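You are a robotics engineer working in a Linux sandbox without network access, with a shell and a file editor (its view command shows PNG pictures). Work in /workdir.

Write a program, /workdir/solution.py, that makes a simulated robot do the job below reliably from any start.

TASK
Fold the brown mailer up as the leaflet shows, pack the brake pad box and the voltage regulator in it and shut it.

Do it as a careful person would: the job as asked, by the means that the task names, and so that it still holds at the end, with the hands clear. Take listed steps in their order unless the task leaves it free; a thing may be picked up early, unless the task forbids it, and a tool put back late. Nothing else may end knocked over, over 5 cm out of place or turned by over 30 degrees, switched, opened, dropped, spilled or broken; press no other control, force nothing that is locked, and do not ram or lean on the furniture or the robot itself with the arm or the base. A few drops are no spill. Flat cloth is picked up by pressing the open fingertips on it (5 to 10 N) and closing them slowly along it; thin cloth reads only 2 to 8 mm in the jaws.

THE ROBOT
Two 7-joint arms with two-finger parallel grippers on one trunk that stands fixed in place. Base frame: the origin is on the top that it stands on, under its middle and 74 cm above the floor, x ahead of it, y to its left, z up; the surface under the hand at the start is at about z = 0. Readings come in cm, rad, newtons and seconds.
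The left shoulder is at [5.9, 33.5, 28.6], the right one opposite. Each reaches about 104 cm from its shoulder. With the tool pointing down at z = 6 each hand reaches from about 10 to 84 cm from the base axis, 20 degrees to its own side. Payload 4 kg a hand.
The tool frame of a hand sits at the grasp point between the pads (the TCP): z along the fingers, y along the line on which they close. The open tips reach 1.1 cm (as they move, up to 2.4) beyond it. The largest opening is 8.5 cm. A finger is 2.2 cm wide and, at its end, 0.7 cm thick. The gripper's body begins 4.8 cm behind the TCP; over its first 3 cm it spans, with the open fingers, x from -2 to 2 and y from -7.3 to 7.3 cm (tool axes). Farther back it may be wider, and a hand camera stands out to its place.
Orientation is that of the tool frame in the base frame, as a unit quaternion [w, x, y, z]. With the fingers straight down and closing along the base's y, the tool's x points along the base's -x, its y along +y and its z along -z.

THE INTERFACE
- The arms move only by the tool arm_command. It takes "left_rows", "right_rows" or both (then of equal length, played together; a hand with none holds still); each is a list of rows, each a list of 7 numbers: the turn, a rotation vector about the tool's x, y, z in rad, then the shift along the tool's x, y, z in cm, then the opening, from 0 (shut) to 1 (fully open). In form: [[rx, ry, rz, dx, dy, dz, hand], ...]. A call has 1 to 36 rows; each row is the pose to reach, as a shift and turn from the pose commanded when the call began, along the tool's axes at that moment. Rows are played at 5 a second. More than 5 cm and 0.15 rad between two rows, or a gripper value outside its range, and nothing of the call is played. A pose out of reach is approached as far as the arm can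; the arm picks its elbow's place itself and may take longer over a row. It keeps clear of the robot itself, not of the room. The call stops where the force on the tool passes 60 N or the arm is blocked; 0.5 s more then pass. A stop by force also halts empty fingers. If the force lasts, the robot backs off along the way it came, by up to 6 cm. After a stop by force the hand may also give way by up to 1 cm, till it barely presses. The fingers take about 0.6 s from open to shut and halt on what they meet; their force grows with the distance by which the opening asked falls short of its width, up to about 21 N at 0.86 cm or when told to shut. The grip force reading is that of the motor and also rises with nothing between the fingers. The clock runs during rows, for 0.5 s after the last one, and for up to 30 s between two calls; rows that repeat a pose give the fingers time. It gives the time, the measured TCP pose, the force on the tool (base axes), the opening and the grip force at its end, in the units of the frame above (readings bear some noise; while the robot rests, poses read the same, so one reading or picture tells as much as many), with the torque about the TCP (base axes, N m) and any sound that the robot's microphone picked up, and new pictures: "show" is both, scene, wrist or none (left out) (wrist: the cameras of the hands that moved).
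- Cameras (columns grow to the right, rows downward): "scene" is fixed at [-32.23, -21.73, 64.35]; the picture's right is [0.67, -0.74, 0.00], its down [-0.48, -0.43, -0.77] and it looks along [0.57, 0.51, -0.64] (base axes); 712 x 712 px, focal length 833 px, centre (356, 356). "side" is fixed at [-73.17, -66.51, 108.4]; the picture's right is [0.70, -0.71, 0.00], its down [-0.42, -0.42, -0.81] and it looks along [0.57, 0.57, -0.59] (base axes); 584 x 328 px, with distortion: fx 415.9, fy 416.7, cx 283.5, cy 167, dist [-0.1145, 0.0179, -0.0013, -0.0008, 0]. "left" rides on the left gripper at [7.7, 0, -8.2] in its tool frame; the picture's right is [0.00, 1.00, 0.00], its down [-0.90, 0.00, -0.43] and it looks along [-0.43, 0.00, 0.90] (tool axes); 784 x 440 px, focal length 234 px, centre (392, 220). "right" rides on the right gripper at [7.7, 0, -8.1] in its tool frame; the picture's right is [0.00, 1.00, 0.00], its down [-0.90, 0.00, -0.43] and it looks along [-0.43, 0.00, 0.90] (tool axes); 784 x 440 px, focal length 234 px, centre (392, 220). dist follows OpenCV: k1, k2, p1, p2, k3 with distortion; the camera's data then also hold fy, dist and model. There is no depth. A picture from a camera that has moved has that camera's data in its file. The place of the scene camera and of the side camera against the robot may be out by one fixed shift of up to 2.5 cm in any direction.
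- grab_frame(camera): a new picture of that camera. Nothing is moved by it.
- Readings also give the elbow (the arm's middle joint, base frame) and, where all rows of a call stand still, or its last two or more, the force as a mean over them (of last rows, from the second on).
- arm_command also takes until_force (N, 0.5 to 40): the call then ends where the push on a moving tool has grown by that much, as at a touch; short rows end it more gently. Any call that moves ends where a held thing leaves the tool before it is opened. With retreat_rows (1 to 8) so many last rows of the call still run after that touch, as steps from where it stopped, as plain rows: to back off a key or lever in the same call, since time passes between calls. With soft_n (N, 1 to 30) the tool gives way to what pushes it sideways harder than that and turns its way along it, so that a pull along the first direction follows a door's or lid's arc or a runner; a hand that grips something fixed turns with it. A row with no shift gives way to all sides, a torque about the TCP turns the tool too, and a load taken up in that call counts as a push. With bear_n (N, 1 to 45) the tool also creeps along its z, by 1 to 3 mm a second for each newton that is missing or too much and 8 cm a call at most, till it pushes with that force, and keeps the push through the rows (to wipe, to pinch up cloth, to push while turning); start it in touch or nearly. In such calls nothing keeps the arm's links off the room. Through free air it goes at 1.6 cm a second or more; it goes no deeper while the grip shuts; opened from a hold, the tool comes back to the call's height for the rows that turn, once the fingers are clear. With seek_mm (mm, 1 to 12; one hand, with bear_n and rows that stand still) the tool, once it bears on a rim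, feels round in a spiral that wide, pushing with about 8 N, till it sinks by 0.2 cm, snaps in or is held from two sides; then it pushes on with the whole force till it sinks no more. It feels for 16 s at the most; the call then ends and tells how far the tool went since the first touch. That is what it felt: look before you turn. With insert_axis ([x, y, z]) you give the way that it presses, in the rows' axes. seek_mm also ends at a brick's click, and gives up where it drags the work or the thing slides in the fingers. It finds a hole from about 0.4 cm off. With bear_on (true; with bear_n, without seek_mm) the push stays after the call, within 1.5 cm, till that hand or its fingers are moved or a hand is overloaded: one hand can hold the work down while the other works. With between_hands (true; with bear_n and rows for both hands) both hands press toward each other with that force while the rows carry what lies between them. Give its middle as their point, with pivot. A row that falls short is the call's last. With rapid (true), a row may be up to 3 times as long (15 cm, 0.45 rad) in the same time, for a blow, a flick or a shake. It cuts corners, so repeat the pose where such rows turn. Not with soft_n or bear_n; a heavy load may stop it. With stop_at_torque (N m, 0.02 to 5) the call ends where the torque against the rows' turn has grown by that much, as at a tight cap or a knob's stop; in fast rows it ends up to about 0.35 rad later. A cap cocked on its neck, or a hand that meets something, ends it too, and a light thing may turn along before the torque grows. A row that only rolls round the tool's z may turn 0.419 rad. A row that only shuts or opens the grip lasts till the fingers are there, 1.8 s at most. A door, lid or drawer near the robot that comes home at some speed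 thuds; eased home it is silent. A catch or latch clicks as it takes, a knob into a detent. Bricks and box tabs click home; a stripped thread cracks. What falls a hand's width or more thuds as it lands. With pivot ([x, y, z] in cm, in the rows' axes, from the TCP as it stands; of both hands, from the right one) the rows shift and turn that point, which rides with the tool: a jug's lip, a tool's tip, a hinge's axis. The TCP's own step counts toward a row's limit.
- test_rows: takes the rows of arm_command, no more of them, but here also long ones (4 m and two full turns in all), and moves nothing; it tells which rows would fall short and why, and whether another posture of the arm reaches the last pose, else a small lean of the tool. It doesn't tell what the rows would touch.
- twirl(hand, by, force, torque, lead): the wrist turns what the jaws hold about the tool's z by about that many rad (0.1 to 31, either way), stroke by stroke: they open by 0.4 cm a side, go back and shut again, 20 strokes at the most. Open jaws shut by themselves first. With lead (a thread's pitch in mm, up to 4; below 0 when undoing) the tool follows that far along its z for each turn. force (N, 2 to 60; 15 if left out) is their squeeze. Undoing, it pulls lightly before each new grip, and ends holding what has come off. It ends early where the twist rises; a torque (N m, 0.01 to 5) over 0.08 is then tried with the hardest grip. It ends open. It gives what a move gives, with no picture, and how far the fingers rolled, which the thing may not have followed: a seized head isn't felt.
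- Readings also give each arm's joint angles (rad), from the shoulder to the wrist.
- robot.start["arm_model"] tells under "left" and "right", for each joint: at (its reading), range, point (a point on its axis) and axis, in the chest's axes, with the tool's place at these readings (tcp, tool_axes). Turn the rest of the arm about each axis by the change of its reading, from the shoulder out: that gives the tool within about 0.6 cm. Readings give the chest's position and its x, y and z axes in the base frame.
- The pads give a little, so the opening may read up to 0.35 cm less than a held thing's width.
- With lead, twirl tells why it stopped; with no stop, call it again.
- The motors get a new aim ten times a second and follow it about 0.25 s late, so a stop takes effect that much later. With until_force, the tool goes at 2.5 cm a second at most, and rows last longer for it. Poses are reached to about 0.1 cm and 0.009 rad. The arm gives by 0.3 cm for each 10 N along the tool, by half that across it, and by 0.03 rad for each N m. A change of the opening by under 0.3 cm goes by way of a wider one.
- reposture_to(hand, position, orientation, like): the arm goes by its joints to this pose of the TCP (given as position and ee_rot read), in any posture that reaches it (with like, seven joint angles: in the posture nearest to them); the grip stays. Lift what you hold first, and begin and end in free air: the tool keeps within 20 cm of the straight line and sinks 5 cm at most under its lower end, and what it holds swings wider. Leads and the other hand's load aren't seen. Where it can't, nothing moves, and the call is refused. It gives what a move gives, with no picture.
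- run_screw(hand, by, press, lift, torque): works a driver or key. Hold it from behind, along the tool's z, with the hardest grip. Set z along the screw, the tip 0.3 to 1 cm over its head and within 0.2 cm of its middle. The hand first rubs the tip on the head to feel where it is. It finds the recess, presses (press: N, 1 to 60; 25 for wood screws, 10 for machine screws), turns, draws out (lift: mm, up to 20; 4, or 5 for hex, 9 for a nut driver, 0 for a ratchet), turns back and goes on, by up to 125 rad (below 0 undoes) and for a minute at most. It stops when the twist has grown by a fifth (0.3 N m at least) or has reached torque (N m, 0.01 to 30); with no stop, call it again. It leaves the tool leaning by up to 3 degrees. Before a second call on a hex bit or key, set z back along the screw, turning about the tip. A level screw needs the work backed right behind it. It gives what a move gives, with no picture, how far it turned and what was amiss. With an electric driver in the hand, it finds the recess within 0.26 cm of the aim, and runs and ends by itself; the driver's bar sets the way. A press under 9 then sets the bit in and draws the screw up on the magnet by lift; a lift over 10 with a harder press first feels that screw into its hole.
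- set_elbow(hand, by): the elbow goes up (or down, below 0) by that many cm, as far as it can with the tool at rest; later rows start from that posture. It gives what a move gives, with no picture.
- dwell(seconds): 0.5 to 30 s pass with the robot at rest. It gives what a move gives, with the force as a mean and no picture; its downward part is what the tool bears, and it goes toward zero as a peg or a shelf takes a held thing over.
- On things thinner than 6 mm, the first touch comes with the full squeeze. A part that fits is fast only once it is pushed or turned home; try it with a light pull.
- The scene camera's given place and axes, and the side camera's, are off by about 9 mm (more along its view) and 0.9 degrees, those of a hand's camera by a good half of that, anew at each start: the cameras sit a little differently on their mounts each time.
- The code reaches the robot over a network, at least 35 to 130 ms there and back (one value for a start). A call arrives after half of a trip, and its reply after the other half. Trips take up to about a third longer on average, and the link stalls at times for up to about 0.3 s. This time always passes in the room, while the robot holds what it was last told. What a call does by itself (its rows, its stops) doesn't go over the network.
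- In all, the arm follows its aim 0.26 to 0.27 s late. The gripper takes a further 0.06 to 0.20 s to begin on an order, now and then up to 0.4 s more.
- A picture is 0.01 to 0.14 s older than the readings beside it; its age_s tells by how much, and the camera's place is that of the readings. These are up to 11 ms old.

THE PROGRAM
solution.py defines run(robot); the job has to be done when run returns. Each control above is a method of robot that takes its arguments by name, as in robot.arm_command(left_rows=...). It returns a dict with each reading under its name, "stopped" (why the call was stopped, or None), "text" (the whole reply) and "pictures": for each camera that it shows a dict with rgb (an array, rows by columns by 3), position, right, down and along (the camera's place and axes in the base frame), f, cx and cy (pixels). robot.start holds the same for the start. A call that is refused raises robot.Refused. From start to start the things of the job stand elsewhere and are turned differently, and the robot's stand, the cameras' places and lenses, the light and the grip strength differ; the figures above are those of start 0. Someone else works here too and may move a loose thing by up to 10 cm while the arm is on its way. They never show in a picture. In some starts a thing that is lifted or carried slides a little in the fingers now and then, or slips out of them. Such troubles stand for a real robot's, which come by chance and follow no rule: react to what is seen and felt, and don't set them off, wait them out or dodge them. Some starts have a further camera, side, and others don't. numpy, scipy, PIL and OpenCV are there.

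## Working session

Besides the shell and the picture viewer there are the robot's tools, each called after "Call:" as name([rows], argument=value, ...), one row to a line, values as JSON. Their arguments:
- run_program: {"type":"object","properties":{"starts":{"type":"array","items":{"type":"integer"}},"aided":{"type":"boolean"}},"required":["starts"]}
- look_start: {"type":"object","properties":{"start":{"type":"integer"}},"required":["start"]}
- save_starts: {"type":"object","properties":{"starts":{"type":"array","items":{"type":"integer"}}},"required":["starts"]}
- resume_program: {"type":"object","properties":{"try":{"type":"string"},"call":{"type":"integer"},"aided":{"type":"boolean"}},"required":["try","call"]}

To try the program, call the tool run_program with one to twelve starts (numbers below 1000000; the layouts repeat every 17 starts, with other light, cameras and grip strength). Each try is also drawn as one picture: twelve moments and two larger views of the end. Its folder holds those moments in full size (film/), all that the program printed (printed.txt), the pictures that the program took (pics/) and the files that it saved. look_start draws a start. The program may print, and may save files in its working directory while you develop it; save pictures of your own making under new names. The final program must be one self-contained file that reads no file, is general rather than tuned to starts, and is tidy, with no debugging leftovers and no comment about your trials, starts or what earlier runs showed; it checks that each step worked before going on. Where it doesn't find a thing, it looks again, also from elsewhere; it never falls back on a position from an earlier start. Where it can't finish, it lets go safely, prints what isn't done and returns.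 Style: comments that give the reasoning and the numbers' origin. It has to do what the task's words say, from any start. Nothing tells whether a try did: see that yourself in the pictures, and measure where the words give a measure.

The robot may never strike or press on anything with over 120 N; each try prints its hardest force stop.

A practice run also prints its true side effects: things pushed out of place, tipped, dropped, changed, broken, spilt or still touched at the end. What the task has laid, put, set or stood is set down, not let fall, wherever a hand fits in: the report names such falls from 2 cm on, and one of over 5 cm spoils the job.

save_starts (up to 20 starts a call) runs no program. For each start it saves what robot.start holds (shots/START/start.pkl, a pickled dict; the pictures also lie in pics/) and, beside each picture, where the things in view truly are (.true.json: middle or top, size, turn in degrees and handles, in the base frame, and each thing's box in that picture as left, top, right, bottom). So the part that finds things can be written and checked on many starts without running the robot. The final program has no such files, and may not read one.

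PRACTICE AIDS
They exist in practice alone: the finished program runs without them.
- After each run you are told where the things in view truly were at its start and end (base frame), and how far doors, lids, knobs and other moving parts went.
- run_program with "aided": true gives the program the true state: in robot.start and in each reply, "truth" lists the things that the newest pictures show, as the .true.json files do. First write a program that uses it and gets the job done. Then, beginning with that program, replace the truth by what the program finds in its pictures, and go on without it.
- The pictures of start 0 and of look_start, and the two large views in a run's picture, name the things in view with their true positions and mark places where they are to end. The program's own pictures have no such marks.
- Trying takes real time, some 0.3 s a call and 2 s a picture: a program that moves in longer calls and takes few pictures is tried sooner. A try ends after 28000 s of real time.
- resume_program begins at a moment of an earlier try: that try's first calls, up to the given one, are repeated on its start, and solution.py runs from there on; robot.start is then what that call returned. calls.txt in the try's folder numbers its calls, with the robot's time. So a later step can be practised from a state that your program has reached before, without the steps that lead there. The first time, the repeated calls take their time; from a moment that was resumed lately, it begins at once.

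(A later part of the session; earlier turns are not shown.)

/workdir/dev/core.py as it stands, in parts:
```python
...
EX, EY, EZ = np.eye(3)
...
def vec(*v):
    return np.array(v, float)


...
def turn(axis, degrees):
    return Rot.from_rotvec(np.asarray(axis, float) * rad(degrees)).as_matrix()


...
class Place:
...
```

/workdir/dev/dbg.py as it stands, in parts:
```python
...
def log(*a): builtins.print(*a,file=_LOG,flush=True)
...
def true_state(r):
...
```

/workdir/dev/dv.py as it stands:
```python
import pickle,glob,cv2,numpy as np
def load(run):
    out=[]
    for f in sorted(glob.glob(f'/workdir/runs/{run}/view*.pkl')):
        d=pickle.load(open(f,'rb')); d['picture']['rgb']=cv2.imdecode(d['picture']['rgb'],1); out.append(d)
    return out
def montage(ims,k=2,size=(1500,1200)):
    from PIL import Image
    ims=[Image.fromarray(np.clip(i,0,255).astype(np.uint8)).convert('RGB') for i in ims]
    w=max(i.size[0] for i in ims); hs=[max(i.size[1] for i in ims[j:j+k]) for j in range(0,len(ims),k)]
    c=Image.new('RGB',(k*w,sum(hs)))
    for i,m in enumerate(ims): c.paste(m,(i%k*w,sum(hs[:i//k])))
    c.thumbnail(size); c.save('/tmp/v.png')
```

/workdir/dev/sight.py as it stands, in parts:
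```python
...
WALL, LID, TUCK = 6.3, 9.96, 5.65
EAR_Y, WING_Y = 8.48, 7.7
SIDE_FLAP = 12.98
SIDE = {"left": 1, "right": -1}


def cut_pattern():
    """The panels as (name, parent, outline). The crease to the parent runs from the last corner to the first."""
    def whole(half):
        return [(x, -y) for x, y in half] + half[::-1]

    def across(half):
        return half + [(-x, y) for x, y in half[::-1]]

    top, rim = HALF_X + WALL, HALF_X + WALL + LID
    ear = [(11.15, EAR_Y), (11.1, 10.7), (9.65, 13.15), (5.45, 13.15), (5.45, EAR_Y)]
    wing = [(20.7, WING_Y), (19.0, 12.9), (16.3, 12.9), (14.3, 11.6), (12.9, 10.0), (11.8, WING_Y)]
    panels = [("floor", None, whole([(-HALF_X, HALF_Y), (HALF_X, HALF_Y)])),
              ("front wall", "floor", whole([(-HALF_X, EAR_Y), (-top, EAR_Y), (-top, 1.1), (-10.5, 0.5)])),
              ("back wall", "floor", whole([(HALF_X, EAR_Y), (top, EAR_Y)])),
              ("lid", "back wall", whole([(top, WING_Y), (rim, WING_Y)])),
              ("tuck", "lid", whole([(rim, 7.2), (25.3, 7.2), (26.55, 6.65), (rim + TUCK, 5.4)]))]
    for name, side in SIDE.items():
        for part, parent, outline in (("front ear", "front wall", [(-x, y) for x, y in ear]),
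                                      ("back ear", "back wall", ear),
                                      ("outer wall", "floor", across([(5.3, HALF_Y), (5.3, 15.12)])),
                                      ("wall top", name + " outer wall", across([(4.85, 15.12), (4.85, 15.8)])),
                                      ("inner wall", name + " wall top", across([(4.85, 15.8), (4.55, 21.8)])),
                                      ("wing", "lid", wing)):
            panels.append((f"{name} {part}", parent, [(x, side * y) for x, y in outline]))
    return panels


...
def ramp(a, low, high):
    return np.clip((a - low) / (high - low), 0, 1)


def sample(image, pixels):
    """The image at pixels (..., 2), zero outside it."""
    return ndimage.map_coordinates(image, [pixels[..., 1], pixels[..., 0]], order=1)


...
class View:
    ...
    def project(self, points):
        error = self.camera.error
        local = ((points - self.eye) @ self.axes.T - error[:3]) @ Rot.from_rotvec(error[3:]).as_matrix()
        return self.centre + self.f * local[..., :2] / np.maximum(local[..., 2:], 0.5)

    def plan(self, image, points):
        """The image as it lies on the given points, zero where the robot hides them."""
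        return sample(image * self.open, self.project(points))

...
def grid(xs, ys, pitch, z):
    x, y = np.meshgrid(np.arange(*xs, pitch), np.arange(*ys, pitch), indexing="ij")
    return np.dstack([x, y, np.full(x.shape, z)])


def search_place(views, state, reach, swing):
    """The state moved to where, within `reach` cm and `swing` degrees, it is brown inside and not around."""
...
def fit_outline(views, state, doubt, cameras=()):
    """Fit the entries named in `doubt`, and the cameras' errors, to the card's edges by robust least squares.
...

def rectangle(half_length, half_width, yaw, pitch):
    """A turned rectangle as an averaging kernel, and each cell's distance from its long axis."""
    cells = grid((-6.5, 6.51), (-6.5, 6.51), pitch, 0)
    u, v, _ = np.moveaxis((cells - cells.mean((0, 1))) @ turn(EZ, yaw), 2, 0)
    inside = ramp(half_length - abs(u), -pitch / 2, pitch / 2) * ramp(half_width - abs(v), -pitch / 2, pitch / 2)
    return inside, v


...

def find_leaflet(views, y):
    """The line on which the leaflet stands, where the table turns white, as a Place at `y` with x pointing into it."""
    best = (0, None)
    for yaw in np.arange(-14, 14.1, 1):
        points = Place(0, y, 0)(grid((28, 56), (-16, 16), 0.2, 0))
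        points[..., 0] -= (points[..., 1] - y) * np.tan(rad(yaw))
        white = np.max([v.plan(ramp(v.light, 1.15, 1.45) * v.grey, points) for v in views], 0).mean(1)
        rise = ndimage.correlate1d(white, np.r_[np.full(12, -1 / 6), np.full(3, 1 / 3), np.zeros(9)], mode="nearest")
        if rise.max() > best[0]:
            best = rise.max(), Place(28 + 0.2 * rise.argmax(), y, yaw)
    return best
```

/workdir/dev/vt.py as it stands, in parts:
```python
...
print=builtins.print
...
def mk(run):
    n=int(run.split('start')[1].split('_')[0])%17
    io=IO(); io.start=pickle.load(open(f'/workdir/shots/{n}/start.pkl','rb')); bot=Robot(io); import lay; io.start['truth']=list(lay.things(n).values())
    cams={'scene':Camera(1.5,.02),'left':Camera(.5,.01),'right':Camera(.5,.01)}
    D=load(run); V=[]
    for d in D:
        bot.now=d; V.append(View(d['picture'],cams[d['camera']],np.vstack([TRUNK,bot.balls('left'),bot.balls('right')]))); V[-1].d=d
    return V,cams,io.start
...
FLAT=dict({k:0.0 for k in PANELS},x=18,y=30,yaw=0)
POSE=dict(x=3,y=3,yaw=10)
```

View /tmp/v.png

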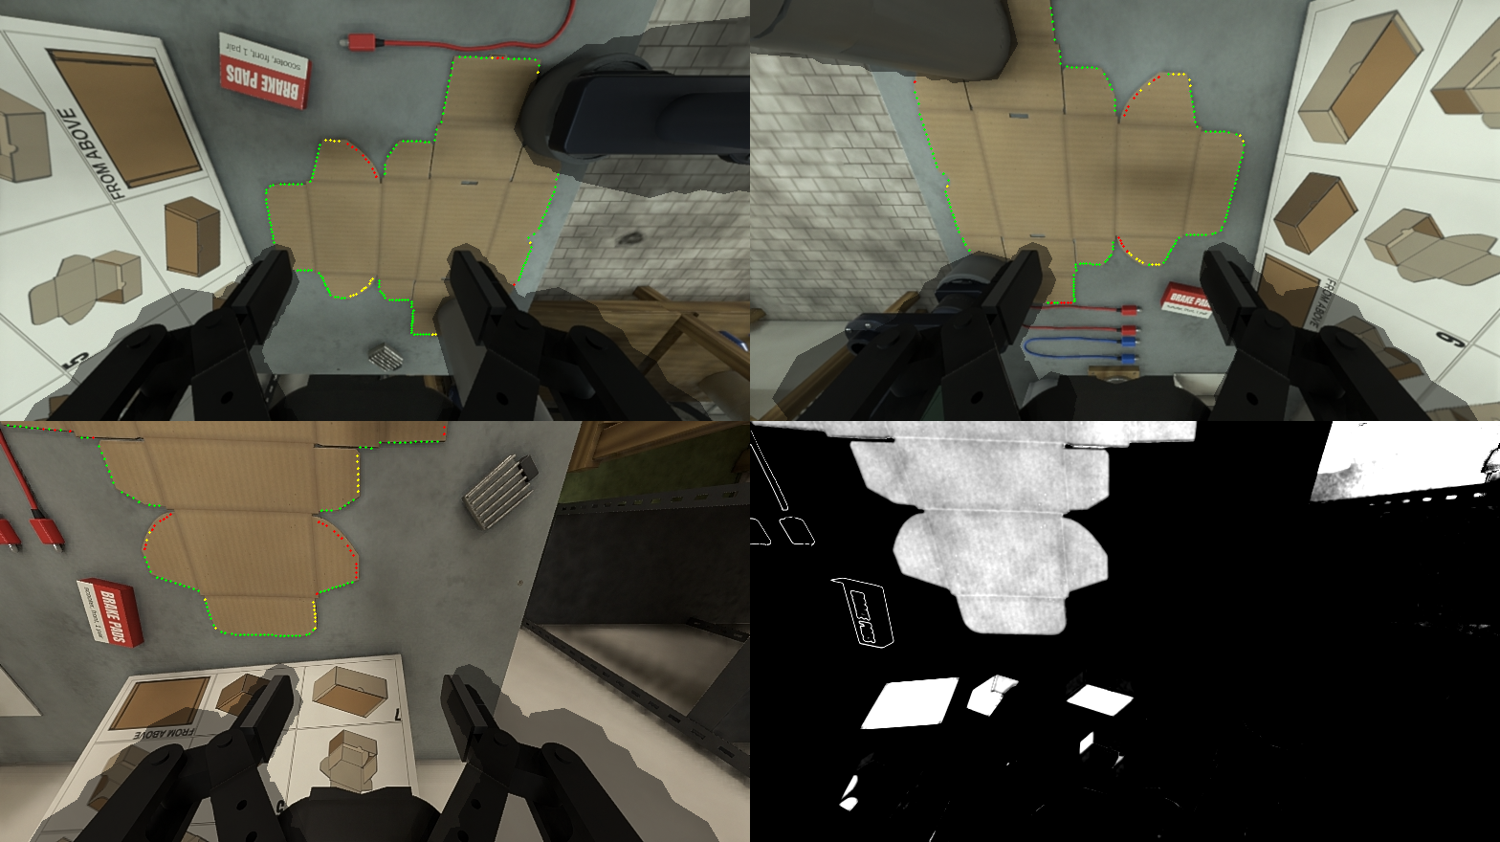

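```bash
cd /workdir/dev && cat > t2.py <<'E'
exec(open('/workdir/dev/vt.py').read())
ims=[]
for n in (0,3,4,5,6,9,10,14):
    V,cams,st=mk(f'041_start{n}'); p,_,T=true_state(st)
    s,q=fit_outline(V[:6],dict(FLAT,x=p[0],y=p[1],yaw=p[2]),POSE,list(cams.values()))
    t=T['voltage regulator']; P=Place(*t['centre'][:2],t['yaw'])
    for k in (7,4):
        g=P(grid((-5,5),(-4,4),0.04,1.8)); v=V[k]; im=np.dstack([sample(v.d['picture']['rgb'][...,c],v.project(g)) for c in range(3)]).astype(float)*1.6
        im[::25,::25]=(255,0,0); im[125,:]=(0,255,0); im[::3,100]=(0,255,0); ims.append(im)
        if k==7:
            prof=im[100:124,40:160,1].mean(0); prof[60]=prof[59]; prof-=prof.mean(); per=np.arange(.5,1.1,.01)
            print(n,t['size'],per[np.argmax([abs((prof*np.exp(2j*np.pi*np.arange(120)*.04/a)).sum()) for a in per])])
montage(ims,8,(1600,1200))
R=pickle.load(open('/tmp/res.pkl','rb'))
for k in ('left wing','right wing','tuck','left back ear','right back ear','right front ear','left inner wall','right inner wall'):
    print(k,' '.join(f"({(PANELS[k].rim[j]+np.median(v)*PANELS[k].outward[j])[0]:.2f},{(PANELS[k].rim[j]+np.median(v)*PANELS[k].outward[j])[1]:.2f})" for (kk,j),v in sorted(R.items()) if kk==k and np.isfinite(v).sum()>4 for v in [np.array(v)[np.isfinite(v)]]))
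E
python3 t2.py
```

```text
0 [6.8, 4.4, 1.8] 0.7900000000000003
3 [6.8, 4.4, 1.8] 0.8000000000000003
4 [6.8, 4.4, 1.8] 0.8000000000000003
5 [6.8, 4.4, 1.8] 0.8000000000000003
6 [6.8, 4.4, 1.8] 0.8000000000000003
9 [6.8, 4.4, 1.8] 0.8000000000000003
10 [6.8, 4.4, 1.8] 0.8100000000000003
14 [6.8, 4.4, 1.8] 0.7800000000000002
left wing (20.55,8.23) (20.38,8.75) (20.19,9.26) (20.01,9.78) (19.83,10.29) (19.65,10.81) (19.47,11.33) (19.26,11.83) (19.09,12.35) (18.46,13.04) (17.92,13.05) (17.38,13.03) (16.84,13.03) (15.65,12.81) (15.16,12.47) (14.67,12.13) (13.77,11.36) (13.38,10.99) (13.03,10.60) (12.37,9.69) (12.14,9.24) (11.95,8.76) (11.86,8.23)
right wing (20.56,-8.23) (20.37,-8.74) (20.17,-9.25) (20.00,-9.77) (19.82,-10.29) (19.63,-10.81) (19.44,-11.32) (19.25,-11.83) (19.07,-12.35) (18.46,-13.03) (17.92,-13.04) (17.38,-13.04) (16.84,-13.04) (15.64,-12.82) (15.14,-12.49) (14.67,-12.13) (13.77,-11.36) (13.38,-10.99) (13.03,-10.59) (12.38,-9.68) (12.15,-9.23) (11.95,-8.76) (11.85,-8.24)
tuck (21.97,-7.23) (22.52,-7.24) (23.08,-7.25) (23.63,-7.24) (24.19,-7.24) (24.74,-7.23) (25.71,-7.01) (26.11,-6.77) (26.64,-6.20) (26.86,-5.80) (27.05,-4.83) (27.06,-4.26) (27.04,-3.69) (27.05,-3.13) (27.05,-2.56) (27.05,-1.99) (27.04,-1.42) (27.03,-0.85) (27.04,-0.28) (27.04,0.28) (27.05,0.85) (27.04,1.42) (27.04,1.99) (27.04,2.56) (27.04,3.13) (27.04,3.69) (27.05,4.26) (27.04,4.83) (26.88,5.81) (26.66,6.21) (26.11,6.77) (25.71,7.00) (24.74,7.20) (24.19,7.21) (23.63,7.21) (23.08,7.20) (22.52,7.19) (21.97,7.20)
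left back ear (11.19,9.04) (11.15,9.59) (11.11,10.14) (10.80,11.19) (10.52,11.68) (10.24,12.18) (9.96,12.67) (9.12,13.19) (8.60,13.18) (8.07,13.19) (7.55,13.20) (7.03,13.19) (6.50,13.19) (5.97,13.15)
right back ear (11.19,-9.04) (11.15,-9.59) (11.10,-10.14) (10.79,-11.18) (10.50,-11.67) (10.22,-12.16) (9.93,-12.65) (9.12,-13.17) (8.60,-13.18) (8.07,-13.18) (7.55,-13.18) (7.03,-13.18) (6.50,-13.17) (5.97,-13.15)
right front ear (-11.15,-9.04) (-11.13,-9.59) (-11.08,-10.14) (-10.81,-11.19) (-10.50,-11.67) (-9.12,-13.19) (-8.07,-13.17) (-7.55,-13.16) (-7.03,-13.18) (-6.50,-13.17) (-5.97,-13.14)
left inner wall (4.85,16.35) (4.83,16.89) (4.80,17.44) (4.77,17.98) (4.75,18.53) (4.72,19.07) (4.69,19.62) (4.66,20.17) (4.64,20.71) (4.61,21.26) (3.98,21.86) (3.41,21.88) (2.84,21.86) (2.27,21.86) (1.71,21.87) (1.14,21.86) (0.57,22.10) (0.00,22.10) (-0.57,22.03) (-1.14,21.87) (-1.71,21.84) (-2.27,21.88) (-4.82,16.35)
right inner wall (4.84,-16.35) (4.81,-16.89) (4.79,-17.44) (4.76,-17.98) (4.72,-18.53) (4.71,-19.07) (4.68,-19.62) (4.65,-20.16) (4.62,-20.71) (4.60,-21.26) (3.98,-21.83) (3.41,-21.83) (2.84,-21.83) (2.27,-21.82) (1.71,-21.84) (1.14,-21.84) (0.57,-22.04) (0.00,-22.04) (-0.57,-22.04) (-1.14,-21.84) (-1.71,-21.83) (-2.27,-21.84) (-2.84,-21.83) (-3.41,-21.82) (-3.98,-21.82) (-4.58,-21.25) (-4.60,-20.71) (-4.63,-20.16) (-4.66,-19.62) (-4.69,-19.07) (-4.71,-18.53) (-4.74,-17.98) (-4.76,-17.44) (-4.79,-16.89) (-4.82,-16.35)
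```

View /tmp/v.png

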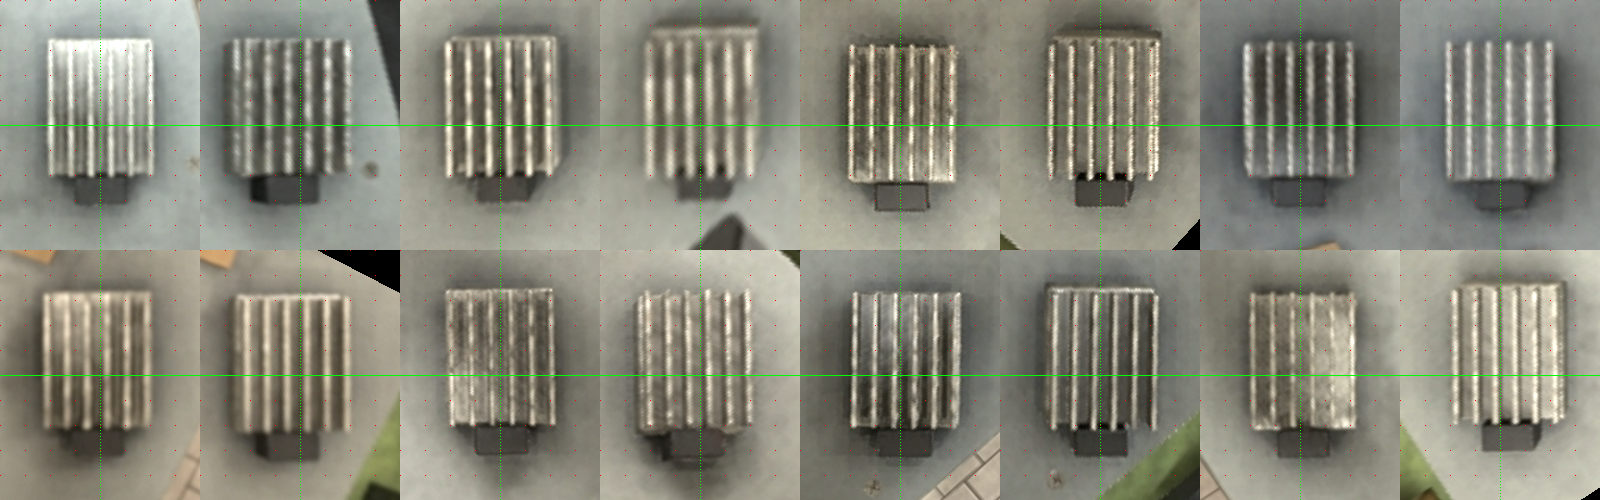

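```bash
cd /workdir/dev && python3 - <<'E'
s=open('sight.py').read()
s=s.replace("ear = [(11.15, EAR_Y), (11.1, 10.7), (9.65, 13.15), (5.45, 13.15), (5.45, EAR_Y)]","ear = [(11.2, EAR_Y), (11.1, 10.7), (9.65, 13.18), (5.45, 13.18), (5.45, EAR_Y)]")
s=s.replace("wing = [(20.7, WING_Y), (19.0, 12.9), (16.3, 12.9), (14.3, 11.6), (12.9, 10.0), (11.8, WING_Y)]","wing = [(20.75, WING_Y), (18.85, 13.04), (16, 13.04), (14.2, 11.8), (12.7, 10.25), (12, 8.9), (11.75, WING_Y)]")
s=s.replace("(25.3, 7.2), (26.55, 6.65), (rim + TUCK, 5.4)","(25.35, 7.2), (26.45, 6.6), (rim + TUCK, 5.45)")
a=s.index("def rectangle("); b=s.index("def find_leaflet")
s=s[:a]+'''def rectangle(start, end, half_width, yaw):
    """A turned rectangle as an averaging kernel, and each cell's distance from its long axis."""
    cells = grid((-6.5, 6.51), (-6.5, 6.51), PITCH, 0)
    u, v, _ = np.moveaxis(cells @ turn(EZ, yaw), 2, 0)
    inside = ramp(np.min([u - start, end - u, half_width - abs(v)], 0), -PITCH / 2, PITCH / 2)
    return inside / inside.sum(), v


def mean_under(image, kernel):
    return cv2.filter2D(image, -1, np.float32(kernel), borderType=cv2.BORDER_CONSTANT)


def brake_box_match(view, points):
    """Its top is half red and half white, and neither lies around it."""
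    red = view.plan(view.red, points)
    printed = np.maximum(red, view.plan(ramp(view.light, 1.2, 1.45) * (1 - view.card), points))

    def match(yaw):
        top, wider = rectangle(-4.25, 4.25, 2.4, yaw)[0], rectangle(-5.25, 5.25, 3.4, yaw)[0]
        return mean_under(printed, 2.3 * (top - wider)) * ramp(mean_under(red, top), 0.1, 0.22)
    return match


def regulator_match(view, points):
    """Its six fins are bright stripes 0.8 cm apart, and its black connector sticks out at one end."""
    shade = np.log(sample(view.light, view.project(points)) + 0.15)
    stripes = np.clip((shade - cv2.GaussianBlur(shade, (0, 0), 0.4 / PITCH)) / 0.12, -1, 1)
    stripes *= view.plan(1 - view.red, points)
    dark = view.plan(1 - ramp(view.light, 0.4, 0.8), points)

    def match(yaw):
        body, across = rectangle(-3.4, 2.1, 2.4, yaw)
        fins = np.hypot(*(mean_under(stripes, 1.6 * body * wave(across / 0.8 * 360)) for wave in (sin, cos)))
        return fins * (0.7 + 0.3 * mean_under(dark, rectangle(2.1, 3.4, 1, yaw)[0]))
    return match


def find_item(views, matcher, around, reach):
    """The best match of an item's top within `reach` of a point: (score, Place)."""
    def best(view, around, reach, yaws):
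        points = grid(*((c - reach - 6, c + reach + 6) for c in around[:2]), PITCH, ITEM_HEIGHT)
        match = matcher(view, points)
        score, cell, yaw = max((score.max(), score.argmax(), yaw) for yaw in yaws for score in [match(yaw)])
        return score, Place(*points.reshape(-1, 3)[cell, :2], yaw), view

    _, place, view = max((best(v, around, reach, range(0, 360, 10)) for v in views), key=lambda found: found[0])
    return best(view, place.o, 1, place.yaw + np.arange(-7, 8))[:2]


def bare_table(views, points):
    """How far each point looks like the bare table, in the views that are nearest to it; 0 where none shows it."""
    weights = [v.plan(v.open, points) * (30 / np.linalg.norm(points - v.eye, axis=-1)) ** 8 for v in views]
    bare = [sample(v.grey * ramp(v.light, 0.3, 0.45) * (1 - ramp(v.light, 1.35, 1.55)), v.project(points))
            for v in views]
    return np.sum(np.multiply(weights, bare), 0) / (np.sum(weights, 0) + 1e-6)


'''+s[b:]
s=s.replace('''SIDE = {"left": 1, "right": -1}
''','''SIDE = {"left": 1, "right": -1}
ITEM_HEIGHT = 1.8
PITCH = 0.125
''')
open('sight.py','w').write(s)
E
cat > t1.py <<'E'
exec(open('/workdir/dev/vt.py').read())
ims=[]
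for n in (0,3,4,5,6,9,10,14):
    t=time.time(); V,cams,st=mk(f'041_start{n}'); t1=time.time()
    s=search_place(V[:1],FLAT,36,60); s0=s; t2=time.time()
    s=search_place(V[1:6],s,6,10)
    s,q=fit_outline(V[:6],s,POSE,list(cams.values())); t3=time.time()
    p,_,T=true_state(st)
    print(n,'err',(vec(s['x'],s['y'],s['yaw'])-p).round(2),round(q,2))
    for name,m,k,ks in (('brake pad box',brake_box_match,6,(1,2)),('voltage regulator',regulator_match,7,(0,1,2,4,5))):
        c=T[name]['centre']; out=[]
        for vs,a,r in [([V[j]],V[j].eye if j else (22,18),25) for j in ks]+[([V[k]],c,6)]:
            sc,P=find_item(vs,m,a,r); out.append(f"{sc:.2f}({np.hypot(P.x-c[0],P.y-c[1]):.1f},{(P.yaw-T[name]['yaw']+90)%180-90:.0f})" if P else '-')
        print('   ',name[:5],*out, round(time.time()-t3,1))
    g=grid((-8,52),(-40,60),.25,0.3); b=bare_table(V[:6],g); im=np.dstack([b*255]*3); im[32::40,::40]=(255,0,0); ims.append(im[::-1,::-1])
montage(ims,4,(1600,1200))
E
python3 t1.py
```

```text
0 err [-0.01 -0.21 -0.04] 0.92
    brake 0.68(0.3,1) 0.63(0.8,3) 0.77(0.3,1) 3.3
    volta 0.27(49.8,27) 0.22(39.0,36) 0.82(1.0,0) 0.81(0.2,0) 0.79(1.0,0) 0.47(0.0,1) 14.6
3 err [0.16 0.06 0.08] 0.99
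    brake 0.76(0.2,1) 0.58(0.8,2) 0.71(0.1,0) 3.0
    volta 0.42(0.3,0) 0.22(41.9,-44) 0.16(46.1,25) 0.81(0.2,1) 0.61(0.4,0) 0.81(0.3,1) 12.7
4 err [-0.15 -0.01  0.08] 0.96
    brake 0.74(0.5,0) 0.60(1.5,-9) 0.78(0.2,0) 3.0
    volta 0.19(33.8,79) 0.20(49.0,61) 0.81(0.4,-1) 0.57(0.1,0) 0.51(1.8,0) 0.59(0.1,0) 14.5
5 err [ 0.12 -0.21  0.15] 0.95
    brake 0.81(0.1,0) 0.54(1.0,0) 0.77(0.4,0) 2.9
    volta 0.77(0.5,0) 0.24(48.1,-79) 0.84(0.6,0) 0.78(0.2,0) 0.82(0.4,1) 0.79(0.2,1) 14.4
6 err [ 0.06  0.11 -0.42] 0.98
    brake 0.72(0.2,0) 0.58(1.3,-1) 0.76(0.2,0) 3.0
    volta 0.25(50.5,-28) 0.25(52.5,-24) 0.74(0.4,0) 0.79(0.4,0) 0.26(0.8,1) 0.78(0.4,1) 14.2
9 err [ 0.08 -0.15  0.14] 0.93
    brake 0.74(0.1,1) 0.62(1.2,-3) 0.73(0.1,1) 2.9
    volta 0.23(0.8,1) 0.27(49.3,47) 0.83(0.7,1) 0.61(0.1,1) 0.78(0.5,2) 0.59(0.1,1) 14.0
10 err [-0.14  0.09 -0.28] 0.97
    brake 0.74(0.4,0) 0.55(1.0,6) 0.73(0.3,0) 3.0
    volta 0.72(0.5,0) 0.25(50.8,-49) 0.77(0.4,-1) 0.71(0.1,-1) 0.84(0.2,-1) 0.73(0.2,0) 13.4
14 err [ 0.08 -0.05  0.25] 0.97
    brake 0.44(0.1,1) 0.50(2.2,-68) 0.75(0.0,0) 3.1
    volta 0.82(0.4,0) 0.25(50.4,36) 0.87(0.5,0) 0.55(0.3,1) 0.73(1.5,1) 0.48(0.1,0) 14.6
```

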